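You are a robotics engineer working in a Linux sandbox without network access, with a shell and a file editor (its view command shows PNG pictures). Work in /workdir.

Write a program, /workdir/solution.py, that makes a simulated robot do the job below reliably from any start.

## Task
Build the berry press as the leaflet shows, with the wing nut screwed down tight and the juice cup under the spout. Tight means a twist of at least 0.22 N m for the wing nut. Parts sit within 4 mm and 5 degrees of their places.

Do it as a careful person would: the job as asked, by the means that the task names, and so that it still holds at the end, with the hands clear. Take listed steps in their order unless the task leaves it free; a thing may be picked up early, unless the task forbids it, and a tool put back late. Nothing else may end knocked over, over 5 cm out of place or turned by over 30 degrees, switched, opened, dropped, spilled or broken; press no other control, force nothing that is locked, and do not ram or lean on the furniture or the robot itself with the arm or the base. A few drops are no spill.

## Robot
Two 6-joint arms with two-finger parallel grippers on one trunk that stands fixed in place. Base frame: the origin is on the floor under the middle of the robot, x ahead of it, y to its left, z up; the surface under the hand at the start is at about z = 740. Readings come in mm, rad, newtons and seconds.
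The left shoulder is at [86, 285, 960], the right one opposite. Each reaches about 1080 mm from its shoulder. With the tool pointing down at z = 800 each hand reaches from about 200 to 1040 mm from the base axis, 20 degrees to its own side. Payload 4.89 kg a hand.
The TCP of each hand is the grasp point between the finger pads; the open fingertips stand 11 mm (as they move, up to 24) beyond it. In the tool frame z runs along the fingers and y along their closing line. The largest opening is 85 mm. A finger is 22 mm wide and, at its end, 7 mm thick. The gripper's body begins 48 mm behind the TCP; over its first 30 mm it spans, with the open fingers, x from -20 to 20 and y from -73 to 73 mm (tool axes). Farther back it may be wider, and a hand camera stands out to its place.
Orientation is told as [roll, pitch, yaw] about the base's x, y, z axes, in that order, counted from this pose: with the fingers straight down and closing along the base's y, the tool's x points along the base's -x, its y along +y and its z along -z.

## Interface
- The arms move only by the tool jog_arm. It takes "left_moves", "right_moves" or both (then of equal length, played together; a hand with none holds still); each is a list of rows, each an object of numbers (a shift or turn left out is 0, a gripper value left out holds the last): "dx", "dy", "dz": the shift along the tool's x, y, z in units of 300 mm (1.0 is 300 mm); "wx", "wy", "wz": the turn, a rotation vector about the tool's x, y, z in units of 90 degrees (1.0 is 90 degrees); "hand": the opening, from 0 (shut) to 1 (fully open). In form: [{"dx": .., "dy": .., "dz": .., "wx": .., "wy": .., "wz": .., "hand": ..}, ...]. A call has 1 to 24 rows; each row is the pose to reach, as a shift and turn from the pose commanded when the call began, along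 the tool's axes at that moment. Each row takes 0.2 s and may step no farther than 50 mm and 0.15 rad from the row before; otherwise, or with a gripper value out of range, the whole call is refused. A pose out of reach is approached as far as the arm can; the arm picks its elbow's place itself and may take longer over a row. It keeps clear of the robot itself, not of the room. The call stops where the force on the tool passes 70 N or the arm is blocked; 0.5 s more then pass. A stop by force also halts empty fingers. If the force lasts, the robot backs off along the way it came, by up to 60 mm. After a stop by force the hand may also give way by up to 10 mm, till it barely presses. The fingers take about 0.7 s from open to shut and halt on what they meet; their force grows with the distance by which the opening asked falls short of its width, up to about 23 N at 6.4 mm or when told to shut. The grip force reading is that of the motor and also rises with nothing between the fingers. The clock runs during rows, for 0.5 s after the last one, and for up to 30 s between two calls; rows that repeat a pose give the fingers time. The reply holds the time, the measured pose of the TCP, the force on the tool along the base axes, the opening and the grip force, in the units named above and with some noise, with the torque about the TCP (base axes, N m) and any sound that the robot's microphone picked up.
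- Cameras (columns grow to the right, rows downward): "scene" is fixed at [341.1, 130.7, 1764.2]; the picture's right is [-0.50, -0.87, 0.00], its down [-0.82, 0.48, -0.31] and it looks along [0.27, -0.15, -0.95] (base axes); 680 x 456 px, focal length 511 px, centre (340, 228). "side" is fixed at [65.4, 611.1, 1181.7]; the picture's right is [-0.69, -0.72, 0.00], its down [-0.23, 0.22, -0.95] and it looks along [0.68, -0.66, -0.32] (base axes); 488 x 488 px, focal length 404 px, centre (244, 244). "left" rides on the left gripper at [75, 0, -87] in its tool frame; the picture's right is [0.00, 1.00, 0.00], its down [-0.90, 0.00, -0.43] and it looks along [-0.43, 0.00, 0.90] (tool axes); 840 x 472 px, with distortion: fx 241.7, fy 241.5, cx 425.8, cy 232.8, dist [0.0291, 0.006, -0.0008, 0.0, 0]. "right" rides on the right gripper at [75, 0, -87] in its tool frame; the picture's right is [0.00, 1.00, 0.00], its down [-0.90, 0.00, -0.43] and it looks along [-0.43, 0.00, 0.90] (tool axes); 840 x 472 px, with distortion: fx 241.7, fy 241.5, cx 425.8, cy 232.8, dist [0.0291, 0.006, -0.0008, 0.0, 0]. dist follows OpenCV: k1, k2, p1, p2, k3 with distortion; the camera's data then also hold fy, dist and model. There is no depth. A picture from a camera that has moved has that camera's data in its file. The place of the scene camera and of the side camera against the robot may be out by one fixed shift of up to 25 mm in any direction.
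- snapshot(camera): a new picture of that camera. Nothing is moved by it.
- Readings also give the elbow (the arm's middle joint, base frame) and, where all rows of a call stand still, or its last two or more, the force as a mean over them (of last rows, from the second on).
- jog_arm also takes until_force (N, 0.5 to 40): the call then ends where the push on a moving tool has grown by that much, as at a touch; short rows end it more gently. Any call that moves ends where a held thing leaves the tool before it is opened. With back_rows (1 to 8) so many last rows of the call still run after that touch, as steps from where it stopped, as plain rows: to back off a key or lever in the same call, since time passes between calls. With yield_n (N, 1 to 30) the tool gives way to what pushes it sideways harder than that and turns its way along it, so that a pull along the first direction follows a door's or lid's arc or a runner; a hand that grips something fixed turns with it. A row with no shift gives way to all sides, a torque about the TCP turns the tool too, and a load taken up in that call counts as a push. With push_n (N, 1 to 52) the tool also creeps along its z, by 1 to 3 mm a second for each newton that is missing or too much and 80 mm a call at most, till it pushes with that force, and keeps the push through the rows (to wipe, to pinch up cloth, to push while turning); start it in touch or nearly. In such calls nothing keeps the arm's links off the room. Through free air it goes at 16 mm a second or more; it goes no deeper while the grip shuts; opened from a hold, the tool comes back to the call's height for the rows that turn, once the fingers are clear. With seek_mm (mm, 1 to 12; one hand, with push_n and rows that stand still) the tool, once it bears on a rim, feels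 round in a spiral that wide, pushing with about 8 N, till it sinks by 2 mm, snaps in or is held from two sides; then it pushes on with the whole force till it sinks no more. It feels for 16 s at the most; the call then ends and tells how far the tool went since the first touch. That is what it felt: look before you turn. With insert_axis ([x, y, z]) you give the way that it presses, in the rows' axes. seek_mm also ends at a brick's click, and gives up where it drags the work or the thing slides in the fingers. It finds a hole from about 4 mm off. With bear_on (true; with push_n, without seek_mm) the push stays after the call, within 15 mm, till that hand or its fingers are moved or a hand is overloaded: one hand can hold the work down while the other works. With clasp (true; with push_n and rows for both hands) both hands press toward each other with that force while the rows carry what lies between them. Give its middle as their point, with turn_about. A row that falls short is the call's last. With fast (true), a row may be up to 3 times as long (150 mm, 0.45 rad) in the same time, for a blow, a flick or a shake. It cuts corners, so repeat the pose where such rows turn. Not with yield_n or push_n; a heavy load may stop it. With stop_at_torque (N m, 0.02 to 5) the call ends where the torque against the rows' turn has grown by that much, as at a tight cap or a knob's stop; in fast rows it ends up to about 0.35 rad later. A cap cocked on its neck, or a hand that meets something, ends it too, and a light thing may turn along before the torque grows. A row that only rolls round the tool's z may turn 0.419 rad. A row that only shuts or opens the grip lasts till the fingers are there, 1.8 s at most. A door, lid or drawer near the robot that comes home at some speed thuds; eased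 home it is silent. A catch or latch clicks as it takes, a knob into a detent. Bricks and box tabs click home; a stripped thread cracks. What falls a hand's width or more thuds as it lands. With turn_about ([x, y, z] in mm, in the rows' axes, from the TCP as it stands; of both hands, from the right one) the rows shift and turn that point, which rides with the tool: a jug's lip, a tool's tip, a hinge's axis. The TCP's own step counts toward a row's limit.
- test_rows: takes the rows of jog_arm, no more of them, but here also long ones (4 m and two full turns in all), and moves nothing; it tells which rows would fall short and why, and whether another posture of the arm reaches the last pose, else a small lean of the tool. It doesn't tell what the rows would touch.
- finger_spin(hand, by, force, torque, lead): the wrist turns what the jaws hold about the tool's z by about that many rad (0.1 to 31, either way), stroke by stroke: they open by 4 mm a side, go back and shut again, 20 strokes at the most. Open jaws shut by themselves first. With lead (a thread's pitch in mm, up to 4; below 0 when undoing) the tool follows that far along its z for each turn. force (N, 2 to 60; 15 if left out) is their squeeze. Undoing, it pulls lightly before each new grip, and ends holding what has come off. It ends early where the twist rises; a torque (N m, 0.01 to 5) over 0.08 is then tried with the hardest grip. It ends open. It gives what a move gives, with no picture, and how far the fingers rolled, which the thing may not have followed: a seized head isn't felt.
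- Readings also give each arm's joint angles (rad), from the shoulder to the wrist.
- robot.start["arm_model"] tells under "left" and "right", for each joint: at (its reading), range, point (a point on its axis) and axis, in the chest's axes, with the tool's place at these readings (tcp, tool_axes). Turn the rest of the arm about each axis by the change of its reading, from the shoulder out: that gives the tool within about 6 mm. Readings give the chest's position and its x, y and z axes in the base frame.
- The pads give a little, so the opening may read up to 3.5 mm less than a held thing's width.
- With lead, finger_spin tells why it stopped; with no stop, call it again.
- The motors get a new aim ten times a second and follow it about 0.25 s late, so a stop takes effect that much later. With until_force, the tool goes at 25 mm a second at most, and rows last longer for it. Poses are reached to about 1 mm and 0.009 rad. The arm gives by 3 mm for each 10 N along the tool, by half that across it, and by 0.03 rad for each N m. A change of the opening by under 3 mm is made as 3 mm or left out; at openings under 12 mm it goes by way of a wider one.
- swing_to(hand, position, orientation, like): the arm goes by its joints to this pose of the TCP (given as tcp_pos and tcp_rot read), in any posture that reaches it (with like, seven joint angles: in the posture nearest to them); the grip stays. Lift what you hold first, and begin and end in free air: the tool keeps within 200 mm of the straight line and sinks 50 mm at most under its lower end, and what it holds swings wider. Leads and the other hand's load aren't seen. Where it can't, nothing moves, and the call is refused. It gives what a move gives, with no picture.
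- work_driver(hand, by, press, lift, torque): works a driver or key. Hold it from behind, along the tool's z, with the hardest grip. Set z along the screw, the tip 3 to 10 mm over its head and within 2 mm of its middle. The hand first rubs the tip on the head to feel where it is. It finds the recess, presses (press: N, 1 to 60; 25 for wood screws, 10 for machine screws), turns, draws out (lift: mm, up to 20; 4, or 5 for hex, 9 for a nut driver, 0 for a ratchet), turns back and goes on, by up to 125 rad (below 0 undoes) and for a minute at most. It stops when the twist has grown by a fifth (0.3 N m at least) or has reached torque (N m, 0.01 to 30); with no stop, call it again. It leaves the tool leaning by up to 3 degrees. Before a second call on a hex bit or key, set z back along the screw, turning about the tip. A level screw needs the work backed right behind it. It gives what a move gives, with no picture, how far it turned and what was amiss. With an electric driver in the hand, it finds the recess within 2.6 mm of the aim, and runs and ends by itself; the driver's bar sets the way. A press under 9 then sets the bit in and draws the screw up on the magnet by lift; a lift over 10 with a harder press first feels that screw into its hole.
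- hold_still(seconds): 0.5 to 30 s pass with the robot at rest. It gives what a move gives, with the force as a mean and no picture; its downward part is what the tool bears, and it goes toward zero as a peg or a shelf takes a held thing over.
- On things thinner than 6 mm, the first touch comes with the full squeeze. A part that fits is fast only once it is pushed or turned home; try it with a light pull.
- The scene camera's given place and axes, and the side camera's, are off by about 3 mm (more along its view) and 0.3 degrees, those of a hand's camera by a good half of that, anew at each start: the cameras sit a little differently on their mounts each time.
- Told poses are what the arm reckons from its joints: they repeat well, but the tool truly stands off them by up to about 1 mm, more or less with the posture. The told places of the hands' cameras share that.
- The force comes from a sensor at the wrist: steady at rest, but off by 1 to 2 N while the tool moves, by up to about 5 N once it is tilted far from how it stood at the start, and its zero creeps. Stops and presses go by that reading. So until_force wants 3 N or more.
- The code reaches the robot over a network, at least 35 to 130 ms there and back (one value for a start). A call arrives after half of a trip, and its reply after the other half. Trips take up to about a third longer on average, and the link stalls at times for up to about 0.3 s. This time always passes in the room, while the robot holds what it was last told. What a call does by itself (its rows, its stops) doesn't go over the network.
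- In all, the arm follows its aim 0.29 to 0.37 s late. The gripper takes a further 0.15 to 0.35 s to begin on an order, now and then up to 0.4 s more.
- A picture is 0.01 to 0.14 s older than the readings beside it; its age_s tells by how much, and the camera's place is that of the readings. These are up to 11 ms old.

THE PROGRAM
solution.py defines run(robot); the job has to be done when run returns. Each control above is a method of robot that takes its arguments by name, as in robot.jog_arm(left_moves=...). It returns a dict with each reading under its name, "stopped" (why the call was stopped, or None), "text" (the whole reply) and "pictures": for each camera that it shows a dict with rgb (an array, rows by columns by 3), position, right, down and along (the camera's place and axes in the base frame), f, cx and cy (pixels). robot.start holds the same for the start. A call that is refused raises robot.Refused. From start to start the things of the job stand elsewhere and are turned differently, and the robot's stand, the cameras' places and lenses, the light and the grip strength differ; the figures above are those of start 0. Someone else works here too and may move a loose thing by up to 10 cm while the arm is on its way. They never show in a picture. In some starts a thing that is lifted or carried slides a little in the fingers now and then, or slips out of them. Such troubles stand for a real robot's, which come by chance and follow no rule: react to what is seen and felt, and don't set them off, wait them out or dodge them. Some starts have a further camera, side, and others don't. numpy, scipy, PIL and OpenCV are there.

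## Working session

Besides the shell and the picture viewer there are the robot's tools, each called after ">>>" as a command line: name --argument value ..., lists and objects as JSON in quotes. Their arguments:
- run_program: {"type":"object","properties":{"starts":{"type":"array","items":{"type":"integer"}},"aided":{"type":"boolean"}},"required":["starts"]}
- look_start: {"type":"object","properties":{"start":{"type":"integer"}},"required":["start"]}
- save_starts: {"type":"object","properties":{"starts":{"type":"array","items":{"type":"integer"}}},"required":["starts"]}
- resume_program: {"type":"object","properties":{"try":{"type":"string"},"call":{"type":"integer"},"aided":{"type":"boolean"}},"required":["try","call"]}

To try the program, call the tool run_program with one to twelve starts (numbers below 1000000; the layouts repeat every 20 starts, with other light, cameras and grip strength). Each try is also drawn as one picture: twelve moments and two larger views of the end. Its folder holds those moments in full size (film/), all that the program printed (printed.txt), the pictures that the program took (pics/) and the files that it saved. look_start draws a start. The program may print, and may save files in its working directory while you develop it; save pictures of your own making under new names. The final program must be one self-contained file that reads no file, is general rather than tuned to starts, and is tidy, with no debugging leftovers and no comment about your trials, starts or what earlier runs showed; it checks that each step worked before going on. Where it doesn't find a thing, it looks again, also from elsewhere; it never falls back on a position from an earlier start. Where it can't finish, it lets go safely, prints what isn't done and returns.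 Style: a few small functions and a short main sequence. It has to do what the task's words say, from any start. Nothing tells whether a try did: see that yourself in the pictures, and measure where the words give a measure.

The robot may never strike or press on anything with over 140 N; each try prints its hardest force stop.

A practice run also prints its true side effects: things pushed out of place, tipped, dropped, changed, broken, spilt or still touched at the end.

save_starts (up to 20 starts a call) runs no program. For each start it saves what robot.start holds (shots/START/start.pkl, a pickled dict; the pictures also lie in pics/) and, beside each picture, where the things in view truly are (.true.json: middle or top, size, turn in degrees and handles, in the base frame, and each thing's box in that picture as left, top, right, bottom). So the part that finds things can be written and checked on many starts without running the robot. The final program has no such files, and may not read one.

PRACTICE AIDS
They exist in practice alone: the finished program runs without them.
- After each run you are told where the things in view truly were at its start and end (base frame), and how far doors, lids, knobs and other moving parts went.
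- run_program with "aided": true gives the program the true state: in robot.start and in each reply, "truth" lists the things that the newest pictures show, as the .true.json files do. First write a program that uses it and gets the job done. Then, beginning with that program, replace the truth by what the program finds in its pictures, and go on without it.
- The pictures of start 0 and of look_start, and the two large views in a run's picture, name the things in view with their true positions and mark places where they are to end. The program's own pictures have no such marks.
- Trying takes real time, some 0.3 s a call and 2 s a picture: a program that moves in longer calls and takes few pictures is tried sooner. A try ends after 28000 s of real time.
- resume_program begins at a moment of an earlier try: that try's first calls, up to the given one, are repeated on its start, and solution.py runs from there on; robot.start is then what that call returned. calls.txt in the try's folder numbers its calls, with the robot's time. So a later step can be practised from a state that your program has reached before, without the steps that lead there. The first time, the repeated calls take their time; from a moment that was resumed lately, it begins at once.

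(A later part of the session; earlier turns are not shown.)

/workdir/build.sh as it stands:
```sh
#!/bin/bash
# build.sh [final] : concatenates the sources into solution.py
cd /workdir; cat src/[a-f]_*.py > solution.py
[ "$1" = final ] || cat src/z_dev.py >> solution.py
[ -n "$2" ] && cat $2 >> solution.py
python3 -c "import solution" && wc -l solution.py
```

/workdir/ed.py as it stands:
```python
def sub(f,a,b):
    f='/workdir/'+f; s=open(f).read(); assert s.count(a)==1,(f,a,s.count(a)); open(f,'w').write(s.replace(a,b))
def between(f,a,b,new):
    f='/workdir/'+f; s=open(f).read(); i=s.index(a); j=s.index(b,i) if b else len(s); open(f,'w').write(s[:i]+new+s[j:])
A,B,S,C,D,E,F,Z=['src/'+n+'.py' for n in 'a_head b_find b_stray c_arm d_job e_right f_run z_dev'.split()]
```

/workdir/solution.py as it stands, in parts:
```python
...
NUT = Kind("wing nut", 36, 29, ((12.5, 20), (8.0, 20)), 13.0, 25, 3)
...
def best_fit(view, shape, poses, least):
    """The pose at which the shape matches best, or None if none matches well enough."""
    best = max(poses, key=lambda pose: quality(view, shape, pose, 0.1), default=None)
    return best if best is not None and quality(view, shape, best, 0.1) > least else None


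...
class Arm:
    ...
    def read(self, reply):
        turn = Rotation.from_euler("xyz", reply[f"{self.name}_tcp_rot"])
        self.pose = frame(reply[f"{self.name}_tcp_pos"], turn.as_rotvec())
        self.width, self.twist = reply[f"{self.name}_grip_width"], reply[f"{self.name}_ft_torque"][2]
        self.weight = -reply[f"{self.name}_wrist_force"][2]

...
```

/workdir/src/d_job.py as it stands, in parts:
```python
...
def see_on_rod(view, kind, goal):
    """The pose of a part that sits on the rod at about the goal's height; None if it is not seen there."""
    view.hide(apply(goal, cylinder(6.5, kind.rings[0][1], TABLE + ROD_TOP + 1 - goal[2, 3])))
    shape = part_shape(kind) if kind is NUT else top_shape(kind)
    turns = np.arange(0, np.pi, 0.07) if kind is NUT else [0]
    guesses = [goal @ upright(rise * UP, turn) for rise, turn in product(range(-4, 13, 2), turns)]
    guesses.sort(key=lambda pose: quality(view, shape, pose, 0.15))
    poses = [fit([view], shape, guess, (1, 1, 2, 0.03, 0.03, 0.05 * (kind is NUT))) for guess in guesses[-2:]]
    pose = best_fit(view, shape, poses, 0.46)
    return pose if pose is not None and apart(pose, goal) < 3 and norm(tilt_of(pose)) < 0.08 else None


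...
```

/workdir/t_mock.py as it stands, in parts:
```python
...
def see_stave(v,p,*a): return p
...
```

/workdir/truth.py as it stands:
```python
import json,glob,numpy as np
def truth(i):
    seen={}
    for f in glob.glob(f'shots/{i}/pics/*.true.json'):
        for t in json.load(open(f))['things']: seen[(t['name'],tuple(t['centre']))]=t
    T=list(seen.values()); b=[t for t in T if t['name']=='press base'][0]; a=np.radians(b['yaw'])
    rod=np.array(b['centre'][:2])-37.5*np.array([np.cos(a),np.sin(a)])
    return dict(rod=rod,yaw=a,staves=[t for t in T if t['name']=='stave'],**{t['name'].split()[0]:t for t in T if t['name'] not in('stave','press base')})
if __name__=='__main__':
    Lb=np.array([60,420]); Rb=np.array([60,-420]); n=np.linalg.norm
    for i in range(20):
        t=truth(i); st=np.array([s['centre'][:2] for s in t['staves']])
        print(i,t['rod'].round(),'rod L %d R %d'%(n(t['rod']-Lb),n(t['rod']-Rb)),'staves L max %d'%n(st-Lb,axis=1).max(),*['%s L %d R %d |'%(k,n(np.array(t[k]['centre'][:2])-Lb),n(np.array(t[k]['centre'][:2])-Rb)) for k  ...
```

```bash
cd /workdir; cat src/e_right.py src/f_run.py src/z_dev.py; cat t_mock.py
```

```text
# ---------------------------------------------------------------- standing a fallen part up
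# The hand and the part are modelled as balls (x, y, z, radius), all else as convex solids.

Grip = namedtuple("Grip", "pose width cost")  # the hand's pose in a fallen part's frame
STAND, BED = (-90, -120, 0), (-135, -100, 0)  # open places by the press, to stand a part and to lay a stave
PLAY = 14  # how much wider than the part the jaws open


def solids(bench, parts=()):
    """What is in the hand's way, with these loose parts, as the planes of convex bodies; floors lie a little low."""
    press = [cylinder(81, -30, 4), cylinder(46, 0, 55), cylinder(95.5, 53, 75, 8), cylinder(71, 53, FLOOR),
             box((50, 30, 22)) + (100, 0, 51), box((100, 68, -30)) + (120, 0, 3)]
    bodies = [apply(bench.press, body) for body in press + bench.bodies]
    bodies += [box((4000, 4000, -200)) + (TABLE - 1.5) * UP, box((330, 300, -40)) + bench.site + (0, -350, 10.5)]
    bodies += [apply(pose, cylinder(kind.foot, 0, kind.height - 2)) for kind, pose in parts]
    if bench.rack is not None:
        leaflet = apply(frame((190, -220, -12), (0, 0.42, 0)), box((200, 560, 330)) + (100, 0, 0))
        wall = box((2000, 400, 1000)) + (0, 500, -20)
        rack = [leaflet, wall, box((220, 185, -40)) - 1.5 * UP] + [box((33, 21, 24)) + (x, y, 0) for x, y in SOCKETS]
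        bodies += [apply(bench.rack, body) for body in rack + [box(STAVE) + (x, y, 0) for x, y in bench.sockets]]
    hulls = [np.unique(ConvexHull(body).equations.round(5), axis=0) for body in bodies]
    return np.array([np.resize(hull, (max(map(len, hulls)), 4)) for hull in hulls])


def gaps(world, balls, among=1):
    """How near each solid comes to the balls; with among=0, each ball to the solids."""
    return ((world[..., :3] @ balls[:, :3].T + world[..., 3:]).max(1) - balls[:, 3]).min(among)


def placed(pose, balls):
    return np.c_[apply(pose, balls[:, :3]), balls[:, 3]]


def hand_balls(width):
    """The gripper, opened to take this width, and its camera."""
    finger = ((3.5, 3.5, 7.5), (5, 12, 6), (8, 24, 3), (12, 38, 0), (15, 54, 0))
    half = [(x, (width + PLAY) / 2 + radius, z - fingertip(width), radius)
            for radius, z, out in finger for x in {-out, 0, out}]
    half += [(0, 20, 68, 21), (0, 50, 68, 21), (0, 20, 105, 40), (0, 0, 160, 48), (-92, 17, 73, 8), (-77, 0, 90, 25)]
    return np.vstack([half, np.multiply(half, (1, -1, 1, 1))])


def part_balls(kind):
    radius = min(kind.foot, kind.height / 2)
    return np.array([(0, 0, z, radius) for z in np.linspace(-1, 1, 11) * (kind.height / 2 - radius)])


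def girth(kind, pose):
    """How far the top of a lying part is from its axis."""
    return abs(pose[2, :2]) @ STAVE[:2] / 2 if kind is PLANK else kind.foot


def fallen_grips(kind, depths=(-4, -2.5, -1, 1, 4, 8, 13)):
    """The ways to hold a part: at various heights, slanted against its axis and more or less deep."""
    if kind is PLANK:
        holds = [(z, width, turn) for z in (45, 33, 17, 0) for width, turn in ((10, 0), (22, np.pi / 2))]
    else:
        holds = [(4 * (kind in (NUT, CUP)), 71 if kind is NUT else kind.width, np.pi / 2)]
    for (z, width, turn), slant, depth in product(holds, np.radians(np.arange(-90, 91, 6)), depths):
        sin, cos = abs(np.sin(slant)), np.cos(slant)
        if depth * sin + 11 * cos > 2 and (kind.height / 2 - z) * cos + depth < 42:
            pose = upright(z * UP, turn) @ frame(turn=(0, slant, 0)) @ frame((0, 0, fingertip(width) - depth))
            yield Grip(pose, width, 1.4 * max(8 - depth, 0) + 2 * abs(slant))


def equals(kind, pose):
    """The poses in which a part would look the same, each with a cost: it is rather not turned over."""
    turns = (0, np.pi) if kind in (PLANK, NUT) else (0, 0.35, -0.35, np.pi, np.pi + 0.35, np.pi - 0.35)
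    flips = (0, np.pi) if kind in (PLANK, SPACER) else (0,)
    return [(pose @ frame(turn=(flip, 0, 0)) @ upright((0, 0, 0), turn), 3 * flip) for flip in flips for turn in turns]


def destinations(bench, kind):
    """Where a fallen part may be put, each with a cost: upright, or else laid out handily in the open."""
    stands = [bench.place(*STAND)] + [pose[:3, 3] for pose in bench.vacated if kind is not PLANK]
    ends = [(upright(at + kind.height / 2 * UP, yaw), 0) for at in stands for yaw in np.arange(12) * np.pi / 6]
    beds = [bench.place(*BED)] if kind is PLANK else stands
    for at, yaw, roll in product(beds, (0, np.pi if kind is PLANK else -np.pi / 2), np.arange(4) * np.pi / 2):
        pose = lying(at, yaw) @ upright((0, 0, 0), roll)
        ends.append((shifted(pose, girth(kind, pose) * UP), 40))
    return ends


def hindrance(arm, world, hand, width):
    """How awkward a pose of the hand is, with the way to it; infinite if it cannot be had.

    Only on the last stretch, where the hand feels its way, may it come close enough to graze something.
    """
    if hand[2, 2] < 0.46 or not (arm.reaches(hand, 2.8) and arm.reaches(shifted(hand, 100 * UP), 2.8)):
        return np.inf
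    balls = np.vstack([placed(hand, hand_balls(width)), np.c_[arm.wrist(hand), (55, 55, 60)]])
    way = [back * hand[:3, 2] for back in (0, 12, 28)] + [BACK * hand[:3, 2] + rise * UP for rise in (0, 35, 80)]
    last, first = (gaps(world, np.vstack([balls + np.r_[step, 0] for step in part])) for part in (way[:2], way[2:]))
    if last.min() < -2 or first.min() < 2:
        return np.inf
    crowded = (7 - np.minimum(first, last)).clip(0).sum() + 25 * (2 - last).clip(0).sum()
    return crowded + 6 * norm(tilt_of(hand)) ** 2 + 2 * abs(yaw_of(hand) - arm.bearing(hand))


def holds(bench, world, kind, pose, choice):
    """The grips that can be had on a fallen part, as (cost, arm, grip, the part's pose as it takes it), best first."""
    options = [(grip.cost + extra + hindrance(arm, world, start @ grip.pose, grip.width), arm, grip, start)
               for grip, (start, extra), arm in product(choice, equals(kind, pose), (bench.left, bench.right))]
    return sorted((option for option in options if option[0] < np.inf), key=lambda option: option[0])


def plan_righting(bench, world, kind, pose):
    """The best arm and grip for a fallen part, its pose as that grip takes it, and where to put it; or None."""
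    ends, least, plan = destinations(bench, kind), np.inf, None
    for cost, arm, grip, start in holds(bench, world, kind, pose, fallen_grips(kind)):
        for end, extra in ends:
            if cost + extra < least:
                total = cost + extra + hindrance(arm, world, end @ grip.pose, grip.width)
                if total < least:
                    least, plan = total, (arm, grip, start, end)
    return plan


def bearings_on(kind, pose):
    """Poses of the shut fingers on top of a fallen part."""
    spots = np.multiply((-0.42, -0.25, 0, 0.25, 0.42) if kind is PLANK else [0], kind.height)
    for along, yaw, pitch in product(spots, np.arange(12) * np.pi / 6, (-1, -0.75, -0.4, 0, 0.4, 0.75, 1)):
        top = apply(pose, along * UP) + girth(kind, pose) * UP
        yield upright(top, yaw) @ frame(turn=(0, pitch, 0)) @ frame((-9 * np.sign(pitch), 0, fingertip(0)))


def plan_drag(bench, world, kind, pose):
    """The arm, the pose of its shut fingers on a fallen part, and the level shift that gets the part into the open."""
    body, choice, options = placed(pose, part_balls(kind)), list(fallen_grips(kind, [8]))[::2], []
    snug = np.minimum(gaps(world, body), 1) - 1.5
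    for far, way in product((24, 48, 80), np.arange(24) * np.pi / 12):
        shift = far * np.array([np.cos(way), np.sin(way), 0])
        if all((gaps(world, body + np.r_[share * shift, 0]) > snug).all() for share in np.linspace(0.1, 1, 10)):
            end = shifted(pose, shift)
            cost = min([hold[0] for hold in holds(bench, world, kind, end, choice)] + [80])
            options.append((cost + 0.08 * norm(end[:3, 3] - bench.place(*BED)) + 15 * misses(bench, end), shift))
    starts = [(arm, hand) for hand, arm in product(bearings_on(kind, pose), (bench.left, bench.right))
              if hindrance(arm, world, hand, -PLAY) < np.inf]
    for _, shift in sorted(options, key=lambda option: option[0]):
        costs = [sum(hindrance(arm, world, shifted(hand, share * shift), -PLAY) for share in (0, 0.3, 0.6, 1))
                 for arm, hand in starts]
        if min(costs, default=np.inf) < np.inf:
            return (*starts[np.argmin(costs)], shift)
    raise Trouble(f"no hand can get at the fallen {kind.name}")


def drag(bench, world, kind, pose):
    """Presses on a fallen part with the shut fingers, and draws it along."""
    arm, hand, shift = plan_drag(bench, world, kind, pose)
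    bench.use(arm)
    bench.travel(hand @ frame((0, 0, BACK)), 0, within=0.8)
    arm.move(hand @ frame((0, 0, 15)), within=0.8)
    if arm.feel(hand @ frame((0, 0, -6)), 4) and norm((arm.pose - hand)[:3, 3]) < 7:
        arm.follow(arm.path([shifted(arm.pose, shift)], 5), push_n=5)
    arm.back_off()


def take_fallen(bench, kind, pose, views, grip):
    """Closes the jaws on a fallen part; tells what the empty hand weighed."""
    arm, off = bench.arm, grip.pose @ frame((0, 0, BACK))
    bench.travel(pose @ off, grip.width + PLAY)
    pose = fit_fallen(views + [arm.look()], kind, pose, (2, 2, 1, 0.02, 0.02, 0.02))
    arm.move(pose @ off, within=0.8)
    tare = arm.weight
    try:
        if arm.feel(pose @ grip.pose, 5):
            if norm((arm.pose - pose @ grip.pose)[:3, 3]) > 5:
                raise Trouble(f"the fingers met something beside the fallen {kind.name}")
            arm.move(arm.pose @ frame((0, 0, 1)))
        arm.take(pose @ frame(-kind.height / 2 * UP), grip.width)
    except Trouble:
        arm.back_off()
        raise
    arm.load[1, 3] = 0
    return tare


def way_out(bench, world, kind):
    """The short shift that best frees the held part, so that it can be lifted."""
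    arm, middle = bench.arm, bench.arm.held @ frame(kind.height / 2 * UP)
    if abs(middle[2, 2]) > 0.85:
        return 30 * middle[:3, 2] * np.sign(middle[2, 2])
    balls = np.vstack([placed(middle, part_balls(kind)), placed(arm.pose, hand_balls(arm.width - PLAY))])

    def scraping(shift):
        way = [shift * far / norm(shift) for far in np.arange(4, norm(shift), 8)]
        way += [shift + z * UP for z in range(4, 100, 8)]
        return sum((2 - gaps(world, balls + np.r_[step, 0])).clip(0).sum() for step in way) + 0.1 * norm(shift)

    return min((far * np.array([np.cos(way), np.sin(way), 0]) + rise * UP
                for far, way, rise in product((0, 20, 45, 75), np.arange(12) * np.pi / 6, (4, 15, 30))), key=scraping)


def stand_up(bench, kind, pose, views):
    """Takes up a fallen part and stands it in the open, or else lays it out for that; tells how it was left."""
    world = solids(bench, [(other, at) for other, at in bench.loose if apart(at, pose) > other.foot + 8])
    plan = plan_righting(bench, world, kind, pose) if misses(bench, pose) % 3 < 2 else None
    bench.misses.append(pose)
    if plan is None:
        drag(bench, world, kind, pose)
        raise Trouble(f"the fallen {kind.name} first had to be drawn into the open")
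    arm, grip, pose, end = plan
    bench.use(arm)
    tare = take_fallen(bench, kind, pose, views, grip)
    arm.feel(shifted(arm.pose, way_out(bench, world, kind)), 8)
    if arm.weight > tare + 3.2:
        arm.feel(arm.origin, 10)
        arm.release(grip.width + PLAY)
        arm.back_off()
        raise Trouble(f"the fallen {kind.name} is caught on something")
    bench.misses.pop()
    arm.origin = end @ frame(-kind.height / 2 * UP) @ inv(arm.load)
    set_down(bench, arm.origin)
    return arm.parted


def misses(bench, pose):
    """How often nothing could be taken at this place."""
    return sum(apart(pose, miss) < 20 for miss in bench.misses)


def locate_lying(bench, kind, seen):
    """Searches the views for a round part on its side, and looks at the likely ones from closer by."""
    finds = [(lying_score([view], kind, pose) - 0.06 * misses(bench, pose), view, pose)
             for view in seen for pose in find_lying(view, kind) if not bench.on_leaflet(pose)]
    for _, view, pose in sorted(finds, key=lambda find: -find[0])[:5]:
        bench.use(view.arm)
        views = [view]
        for y in (-45, 45):
            z = 940 if apart(pose, bench.press) > 270 else CLEAR
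            bench.travel(frame((pose[0, 3] + 25, pose[1, 3] + y, z)), 85)
            views.append(parts_in_view(bench)[0])
            pose = fit(views, fallen_shape(kind), pose, (20, 20, 6, 0.15, 0.15, 0.3), WIDE)
        if lying_score(views, kind, pose) > (0.47 if kind is NUT else 0.6):
            return pose, views
    raise Trouble(f"no {kind.name} is in sight")


def hide_known(bench, view):
    """Marks the press and the staves that are where they belong."""
    view.hide(apply(bench.press, cylinder(97, 74, 76)), TABLE + 60)
    for body in bench.bodies[:1] + bench.bodies[2:]:
        view.hide(apply(bench.press, body + 0.15 * (body - body.mean(0)) * (1, 1, 0)), HIDDEN)
    for x, y in bench.sockets:
        view.hide(apply(bench.rack, box(STAVE + (6, 6, -18)) + (x, y, 20)), HIDDEN)


def stave_merit(bench, world, views, pose):
    """How well the views show a stave at this pose, its upper end above all, and how well it could rest there."""
    tops = [quality(view, stave_shape, pose @ frame(-STAVE[2] / 2 * UP)) for view in views]
    top = max(np.sum(tops) / (np.count_nonzero(tops) + 1) - 0.4, 0)
    air = gaps(world, placed(pose, part_balls(PLANK)), 0)
    sunk, afloat, on_tray = np.clip(-air - 1, 0, 7).mean(), max(air.min() - 8, 0), pose[1, 3] < bench.site[1] - 185
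    return stave_scores(views, pose[None])[0] + top - 0.04 * sunk - 0.02 * afloat - 0.3 * on_tray


def locate_stave(bench):
    """Looks from all round the press for a stave that is neither in the press nor in the rack."""
    bench.use(bench.left)
    locate_rack(bench)
    views, jitter = [], 20 * np.sin(2.4 * len(bench.misses))
    for x, y, yaw in ((70, 290, 0), (-60, 270, 0), (-40, 130, 0), (-75, 0, 0), (-60, -130, 0), (75, -150, 0),
                      (110, -150, -1.5), (130, 20, -1.5), (120, 180, -1.5), (0, 85, -1.5)):
        bench.travel(upright(bench.place(x, y + jitter, CLEAR - TABLE), yaw), 85)
        views.append(bench.arm.look())
        hide_known(bench, views[-1])
    world = solids(bench)
    finds = [(stave_merit(bench, world, views, pose), pose) for pose in find_fallen(views, bench.place(0, 110, 0))]
    finds = [(merit - 0.06 * misses(bench, pose), pose) for merit, pose in finds if merit > 0.42]
    if not finds:
        raise Trouble("the fallen stave is not in sight")
    return max(finds, key=lambda find: find[0])[1], views


def regain_stave(bench):
    """Stands a fallen stave up, hovers over it and tells how it stands."""
    for _ in range(2):
        pose, views = locate_stave(bench)
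        for socket in set(SOCKETS) - set(bench.sockets):
            if pose[2, 2] > 0.98 and apart(bench.rack @ frame((*socket, 0)), pose) < 7:
                bench.sockets.insert(0, socket)
                return racked_stave(bench)
        pose = stand_up(bench, PLANK, pose, views)
        if pose[2, 2] > 0.5:
            bench.use(bench.left)
            pose = upright((*pose[:2, 3], TABLE), wrap(yaw_of(pose), np.pi))
            bench.travel(over_stave(pose), 28)
            pose = see_stave(bench.arm.look(), pose, 8, 0.45)
            if pose is not None:
                return pose
    raise Trouble("the fallen stave does not stay upright")


# ---------------------------------------------------------------- the job

def let_go(bench):
    """Puts back what the working hand still holds."""
    if bench.arm.origin is not None:
        set_down(bench, bench.arm.origin)


def achieve(bench, do, done, *arguments):
    """Makes several attempts at a step, and tells whether it is then seen to be done."""
    for _ in range(ATTEMPTS):
        if bench.lost:
            attempt(locate_press, bench)
        else:
            attempt(do, bench, *arguments)
            attempt(let_go, bench)
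        if not bench.lost and attempt(done, bench, *arguments):
            return True
    return False


def run(robot):
    bench = Bench(robot)
    steps = [("pressing board", stack, stacked, BOARD, FLOOR)]
    steps += [(f"stave {k + 1}", set_stave, stave_set, n) for k, n in enumerate((6, 5, 7, 4, 8, 3, 9, 2, 10, 1, 11, 0))]
    steps += [("hoop", stack, stacked, HOOP, SEAT_HOOP)]
    steps += [(f"spacer {k + 1}", stack, stacked, SPACER, FLOOR + BOARD.height + k * SPACER.height) for k in range(3)]
    steps += [("washer", stack, stacked, WASHER, SEAT_NUT - WASHER.height),
              ("wing nut", stack, stacked, NUT, SEAT_NUT + 10),
              ("tightening the nut", screw_down, screwed_down),
              ("juice cup", set_cup, cup_set)]
    while steps and achieve(bench, *steps[0][1:]):
        steps.pop(0)
    for arm in (bench.left, bench.right):
        attempt(bench.park, arm)
    print("Not done: " + ", ".join(step[0] for step in steps) if steps else "The press is built.")


# ======== dev wrapper ========
import pickle as _pk, time as _time, traceback as _tb
_N = []; _T = []; _V = []; _S = {'n': 0, 't': 0, 'truth': None, 'depth': 0}
_print = print
def _flush(): open('notes.txt', 'w').write('\n'.join(_N) + '\n')
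def note(*a): _N.append('%4d %6.1f ' % (_S['n'], _S['t']) + '  ' * _S['depth'] + ' '.join(map(str, a))); _flush()
def print(*a): note('PRINT', *a); _print('%.0f' % _S['t'], *a)
def _f(x):
    if isinstance(x, np.ndarray) and x.shape == (4, 4):
        return '[%.1f %.1f %.1f y%.3f t%.3f,%.3f]' % (*x[:3, 3], yaw_of(x), *tilt_of(x)[:2])
    if isinstance(x, Kind): return x.name
    if isinstance(x, View): return 'v%d' % x.n
    if isinstance(x, Arm): return x.name
    if isinstance(x, Bench) or callable(x): return ''
    if isinstance(x, (list, tuple)): return '(' + ' '.join(map(_f, x)) + ')'
    if isinstance(x, np.ndarray): return str(x.round(2).tolist()) if x.size < 8 else 'arr'
    if isinstance(x, float): return '%.3f' % x
    return str(x)
class _Proxy:
    def __init__(s, r): s.r = r; s.start = r.start; s.Refused = r.Refused
    def __getattr__(s, k):
        def call(**kw):
            r = getattr(s.r, k)(**kw); _S['n'] += 1; _S['t'] = r.get('time', _S['t'])
            if r.get('truth'): _S['truth'] = r['truth']
            _T.append({a: b for a, b in r.items() if a != 'pictures'})
            if k != 'snapshot':
                n = 'left' if 'left_moves' in kw else 'right'
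                extra = ' / '.join(l[:70] for l in r['text'].split('\n') if l.startswith(('heard', 'stopped', 'row', 'fell')))
                if extra: note('!', n, r[n + '_tcp_pos'], 'F', r[n + '_wrist_force'], 'w', r[n + '_grip_width'], extra)
            return r
        return call
def _trace(owner, name, after=None, enter=False):
    fn = owner[name] if isinstance(owner, dict) else getattr(owner, name)
    def w(*a, **k):
        if enter: note('>', name, *map(_f, a)); _S['depth'] += 1
        try: r = fn(*a, **k)
        finally: _S['depth'] -= enter
        if after: after(r, *a, **k)
        return r
    owner.__setitem__(name, w) if isinstance(owner, dict) else setattr(owner, name, w)
def _true(name, pose):
    ts = [t for t in _S['truth'] or [] if t['name'].startswith(name[:4])]
    if not ts: return ''
    t = min(ts, key=lambda t: norm(np.array(t['centre'][:2]) - pose[:2, 3]))
    return 'TRUE %s t%s' % (t['centre'], t['tilt'])
def _look(v, arm):
    v.n = _S['n']; _V.append(dict(n=v.n, arm=arm.name, pose=arm.pose, width=arm.width, mount=arm.mount, load=arm.load))
def _best(r, view, shape, poses, least):
    q = max([(quality(view, shape, p, .1), i) for i, p in enumerate(poses)], default=(0, None))
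    note('fit', _f(view), shape.__name__[:6], '%.2f' % q[0], 'OK' if r is not None else 'NO', '' if q[1] is None else _f(poses[q[1]]))
_G = globals()
_trace(Arm, 'look', _look)
_trace(_G, 'best_fit', _best)
_trace(_G, 'find_parts', lambda r, v: note('parts', _f(v), *['%s%s %.2f' % (k.name[:4], _f(p), likeness(v, k, p)) for k, p in r]))
_trace(_G, 'find_again', lambda r, vs, k, p: note('again', _f(vs), _f(r), '%.2f' % likeness(vs[-1], k, r), _true(k.name, r)))
_trace(_G, 'locate_press', lambda r, b: note('mounts', _f(b.left.mount), _f(b.right.mount), _f(b.press)))
_trace(_G, 'check_load', lambda r, b, k: note('load', _f(b.arm.load), _f(b.arm.pose @ b.arm.load), _true(k.name, b.arm.pose)))
_trace(Arm, 'take', lambda r, arm, p, w: note('take', _f(arm.pose), 'w', arm.width, 'load', _f(arm.load)))
_trace(Arm, 'release', lambda r, arm, o: note('release', _f(arm.pose)))
def _near(name, pose):
    ts = [t for t in _S['truth'] or [] if t['name'].startswith(name[:4])]
    if not ts: return ''
    t = min(ts, key=lambda t: norm(np.array(t['centre']) - pose[:3, 3]))
    return 'TRUE %s t%s y%s' % (t['centre'], t['tilt'], t.get('yaw'))
def _m(p): return '<%.1f %.1f %.1f az%.2f el%.1f roll%.0f>' % (*p[:3, 3], np.arctan2(p[1, 2], p[0, 2]), np.degrees(np.arcsin(p[2, 2].clip(-1, 1))), np.degrees(np.arctan2(p[2, 0], p[2, 1])))
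_trace(_G, 'locate_stave', lambda r, b: note('STRAY', _m(r[0]), '%.2f' % stave_scores(r[1], r[0][None])[0], _f(r[1]), _near('stave', r[0])))
_trace(_G, 'locate_lying', lambda r, b, k, vs: note('LYING', k.name, _m(r[0]), '%.2f' % lying_score(r[1], k, r[0]), _f(r[1]), _near(k.name, r[0])))
_trace(_G, 'plan_righting', lambda r, b, w, k, p: note('PLAN none') if r is None else note('PLAN', r[0].name, 'w', r[1].width, 'c%.0f' % r[1].cost, _f(r[2] @ r[1].pose), '->', _m(r[3]), _f(r[3] @ r[1].pose)))
_trace(_G, 'plan_drag', lambda r, *a: note('PLAN drag', r[0].name, _f(r[1]), _f(r[2])))
_trace(_G, 'way_out', lambda r, *a: note('out', _f(r)))
_trace(_G, 'stand_up', lambda r, *a: note('left as', _m(r)))
_trace(_G, 'feed', lambda r, arm, *a: note('fed', _f(arm.held)))
_trace(_G, 'achieve', lambda r, *a: note('=' * 8, r), enter=True)
_run = run
def run(robot):
    t0 = _time.time()
    try: _run(_Proxy(robot))
    except Exception: note(_tb.format_exc()); _print(_tb.format_exc()[-600:])
    finally: _pk.dump(_T, open('trace.pkl', 'wb')); _pk.dump(_V, open('views.pkl', 'wb')); _print('sim', _S['t'], 'real', round(_time.time() - t0))
"""kinematic dry run with perfect vision: catches code errors, row limits, reach and rod clearance"""
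exec(open('t_lib.py').read())
from truth import truth
class Mock:
    class Refused(Exception): pass
    def __init__(s,i):
        s.start=pickle.load(open(f'shots/{i}/start.pkl','rb')); T=truth(i); s.t=0; s.calls=0; s.pics=0; s.worst=(99,None)
        s.pose={n:frame(s.start[n+'_tcp_pos']) for n in('left','right')}; s.w={'left':85,'right':85}; s.tw=0; s.rolls=0
        s.press=upright((*T['rod'],740),T['yaw']); s.rack=upright((*np.mean([t['centre'][:2] for t in T['staves']],0),752))
        rng=np.random.default_rng(i); P=[[HOOP,frame((*T['hoop']['centre'][:2],752))],[BOARD,frame((*T['pressing']['centre'][:2],752))]]
        for k in(SPACER,SPACER,SPACER,WASHER,NUT,CUP):
            while True:
                p=upright((T['rod'][0]+rng.uniform(-170,120),T['rod'][1]-rng.uniform(290,560),752),rng.uniform(-3,3))
                if all(apart(p,q)>k.radius+o.radius+15 for o,q in P): break
            P.append([k,p])
        s.parts=P; s.held=None
    def reply(s):
        r={'stopped':None,'time':s.t}
        for n,p in s.pose.items():
            r[n+'_tcp_pos']=p[:3,3].round(1); r[n+'_tcp_rot']=Rotation.from_matrix(p[:3,:3]).as_euler('xyz').round(3); r[n+'_grip_width']=s.w[n]; r[n+'_ft_torque']=[0,0,s.tw]; r[n+'_wrist_force']=[0,0,0]
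        return r
    def jog_arm(s,left_moves=None,right_moves=None,**k):
        n='left' if left_moves else 'right'; rows=left_moves or right_moves; assert len(rows)<=24
        p0=prev=s.pose[n]; arm=getattr(B,n); stop=None
        for r in rows:
            v=np.array([r[a] for a in('dx','dy','dz','wx','wy','wz')])*[-300,300,-300,-np.pi/2,np.pi/2,-np.pi/2]; p=p0@frame(v[:3],v[3:]); h=inv(prev)@p
            assert norm(h[:3,3])<50 and (angle_of(h)<.15 or (not v[:5].any() and angle_of(h)<.419)),(norm(h[:3,3]),angle_of(h))
            assert arm.stretch(p)<813,arm.stretch(p); assert abs(wrap(yaw_of(p)-arm.bearing(p)))<2.8
            if 'hand' in r:
                assert 0<=r['hand']<=1
                if r['hand']>0:
                    s.w[n]=r['hand']*85
                    if s.held is not None and s.held[2]==n:
                        s.held[0][1]=p@s.held[1]; s.held[0][1][2,3]=752 if apart(s.held[0][1],s.press)>170 else 900; s.held=None
                else:
                    near=[q for q in s.parts if apart(q[1],p)<(70 if q[0] is HOOP else 15) and abs(q[1][2,3]-p[2,3])<60]
                    s.w[n]=near[0][0].width if near else 25 if p[2,3]>960 else 10
                    if near: s.held=(near[0],inv(p)@near[0][1],n)
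            for a in np.linspace(0,1,6):
                q=shifted(p,(prev[:3,3]-p[:3,3])*a); w=s.w[n]/2; t=fingertip(s.w[n])
                pts=apply(q,[(x,sg*y,z) for x in(-11,0,11) for sg in(-1,1) for y,z in((w,-t),(w+8,-t),(w+15,22-t))]+[(x,y,65) for x in(-100,-55) for y in(-25,0,25)])
                d=np.maximum(norm(pts[:,:2]-s.press[:2,3],axis=1)-6,pts[:,2]-976).min()
                if d<s.worst[0] and s.w[n]!=25: s.worst=(round(d,1),STEP[0])
            prev=p
        s.pose[n]=p; s.t+=.2*len(rows)+.65+(1 if len(rows)==1 else 0); s.calls+=1
        if 'stop_at_torque' in k:
            s.rolls+=1
            if s.rolls>12: stop='torque'
        elif s.rolls>12 and not k and len(rows)==2 and abs(rows[0]['wz'])>.01 and rows[0]['dz']==0: s.tw+=.04
        return {**s.reply(),'stopped':stop}
class V:
    def __init__(s,arm): s.arm=arm; s.cover=None; s.tool=arm.pose; R.pics+=1; R.t+=.4
    def hide(s,*a): pass
Arm.look=lambda arm:V(arm)
def fit(views,shape,pose,*a,**k): return pose
def slide(view,shape,pose,*a): return pose
def quality(view,shape,pose,*a):
    if shape is press_shape: return 1-abs(wrap(yaw_of(pose)-yaw_of(R.press)))
    return 1-(0.001*abs(pose[2,3]-WANT[0]) if WANT[0] else 0)
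WANT=[0]
def find_press(v,h): return R.press
def fit_press(v,p,c): return p
def find_rack(v,s): return R.rack
def find_parts(v): return [(k,p) for k,p in R.parts if p[2,3]<800 and abs(p[0,3]-v.tool[0,3]+40)<130 and abs(p[1,3]-v.tool[1,3])<250]
def find_again(vs,k,p): return p
def check_load(b,k): R.pics+=1
def see_held_stave(v,p): return p
def see_held(v,k,p): return p
def see_stave(v,p,*a): return p
_tv=Bench.travel
def _travel(s,*a,**k):
    if sys._getframe(1).f_code.co_name=="carry": print("   high carry",STEP[0],fp(s.arm.held))
    return _tv(s,*a,**k)
Bench.travel=_travel
def settle(vs,k,p): return p
def likeness(v,k,p): return 1
_cr=crowding
def crowding(view,points,obstacles): return 0
_st=stacked
def stacked(b,k,seat): WANT[0]=740+seat; r=_st(b,k,seat); WANT[0]=0; return r
_B=Bench
def Bench(r):
    global B; B=_B(r); return B
_ach=achieve; STEP=[0]
def achieve(b,do,*a): STEP[0]=do.__name__+str([getattr(x,'name',x) for x in a[1:]]); return _ach(b,do,*a)
for i in map(int,sys.argv[1:]):
    R=Mock(i); t0=time.time(); run(R); print(i,'sim %.0f calls %d pics %d cpu %.1f'%(R.t,R.calls,R.pics,time.time()-t0),R.worst)
```

```bash
cd /workdir; python3 - <<'E'
from ed import *
sub(D,"    pose = best_fit(view, shape, poses, 0.46)\n","    pose = best_fit(view, shape, poses, 0.35 if kind is NUT else 0.45)\n")
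s=open('t_mock.py').read()
s=s.replace("def see_stave(v,p,*a): return p\n","def see_stave(v,p,*a): return p\ndef see_on_rod(v,k,g): return g\n")
open('t_mock.py','w').write(s)
E
./build.sh && timeout 550 python3 t_mock.py 0 12 5; awk 'length>120{print FILENAME": "FNR}' src/[a-f]_*.py; python3 -m pyflakes solution.py 2>&1 | head
```

```text
1856 solution.py
The press is built.
0 sim 835 calls 382 pics 107 cpu 2.3 (np.float64(12.5), "stack['washer', 202]")
The press is built.
12 sim 847 calls 384 pics 107 cpu 2.8 (np.float64(12.8), "stack['washer', 202]")
The press is built.
5 sim 844 calls 386 pics 108 cpu 2.4 (np.float64(12.4), "stack['washer', 202]")
python3.13: No module named pyflakes
```

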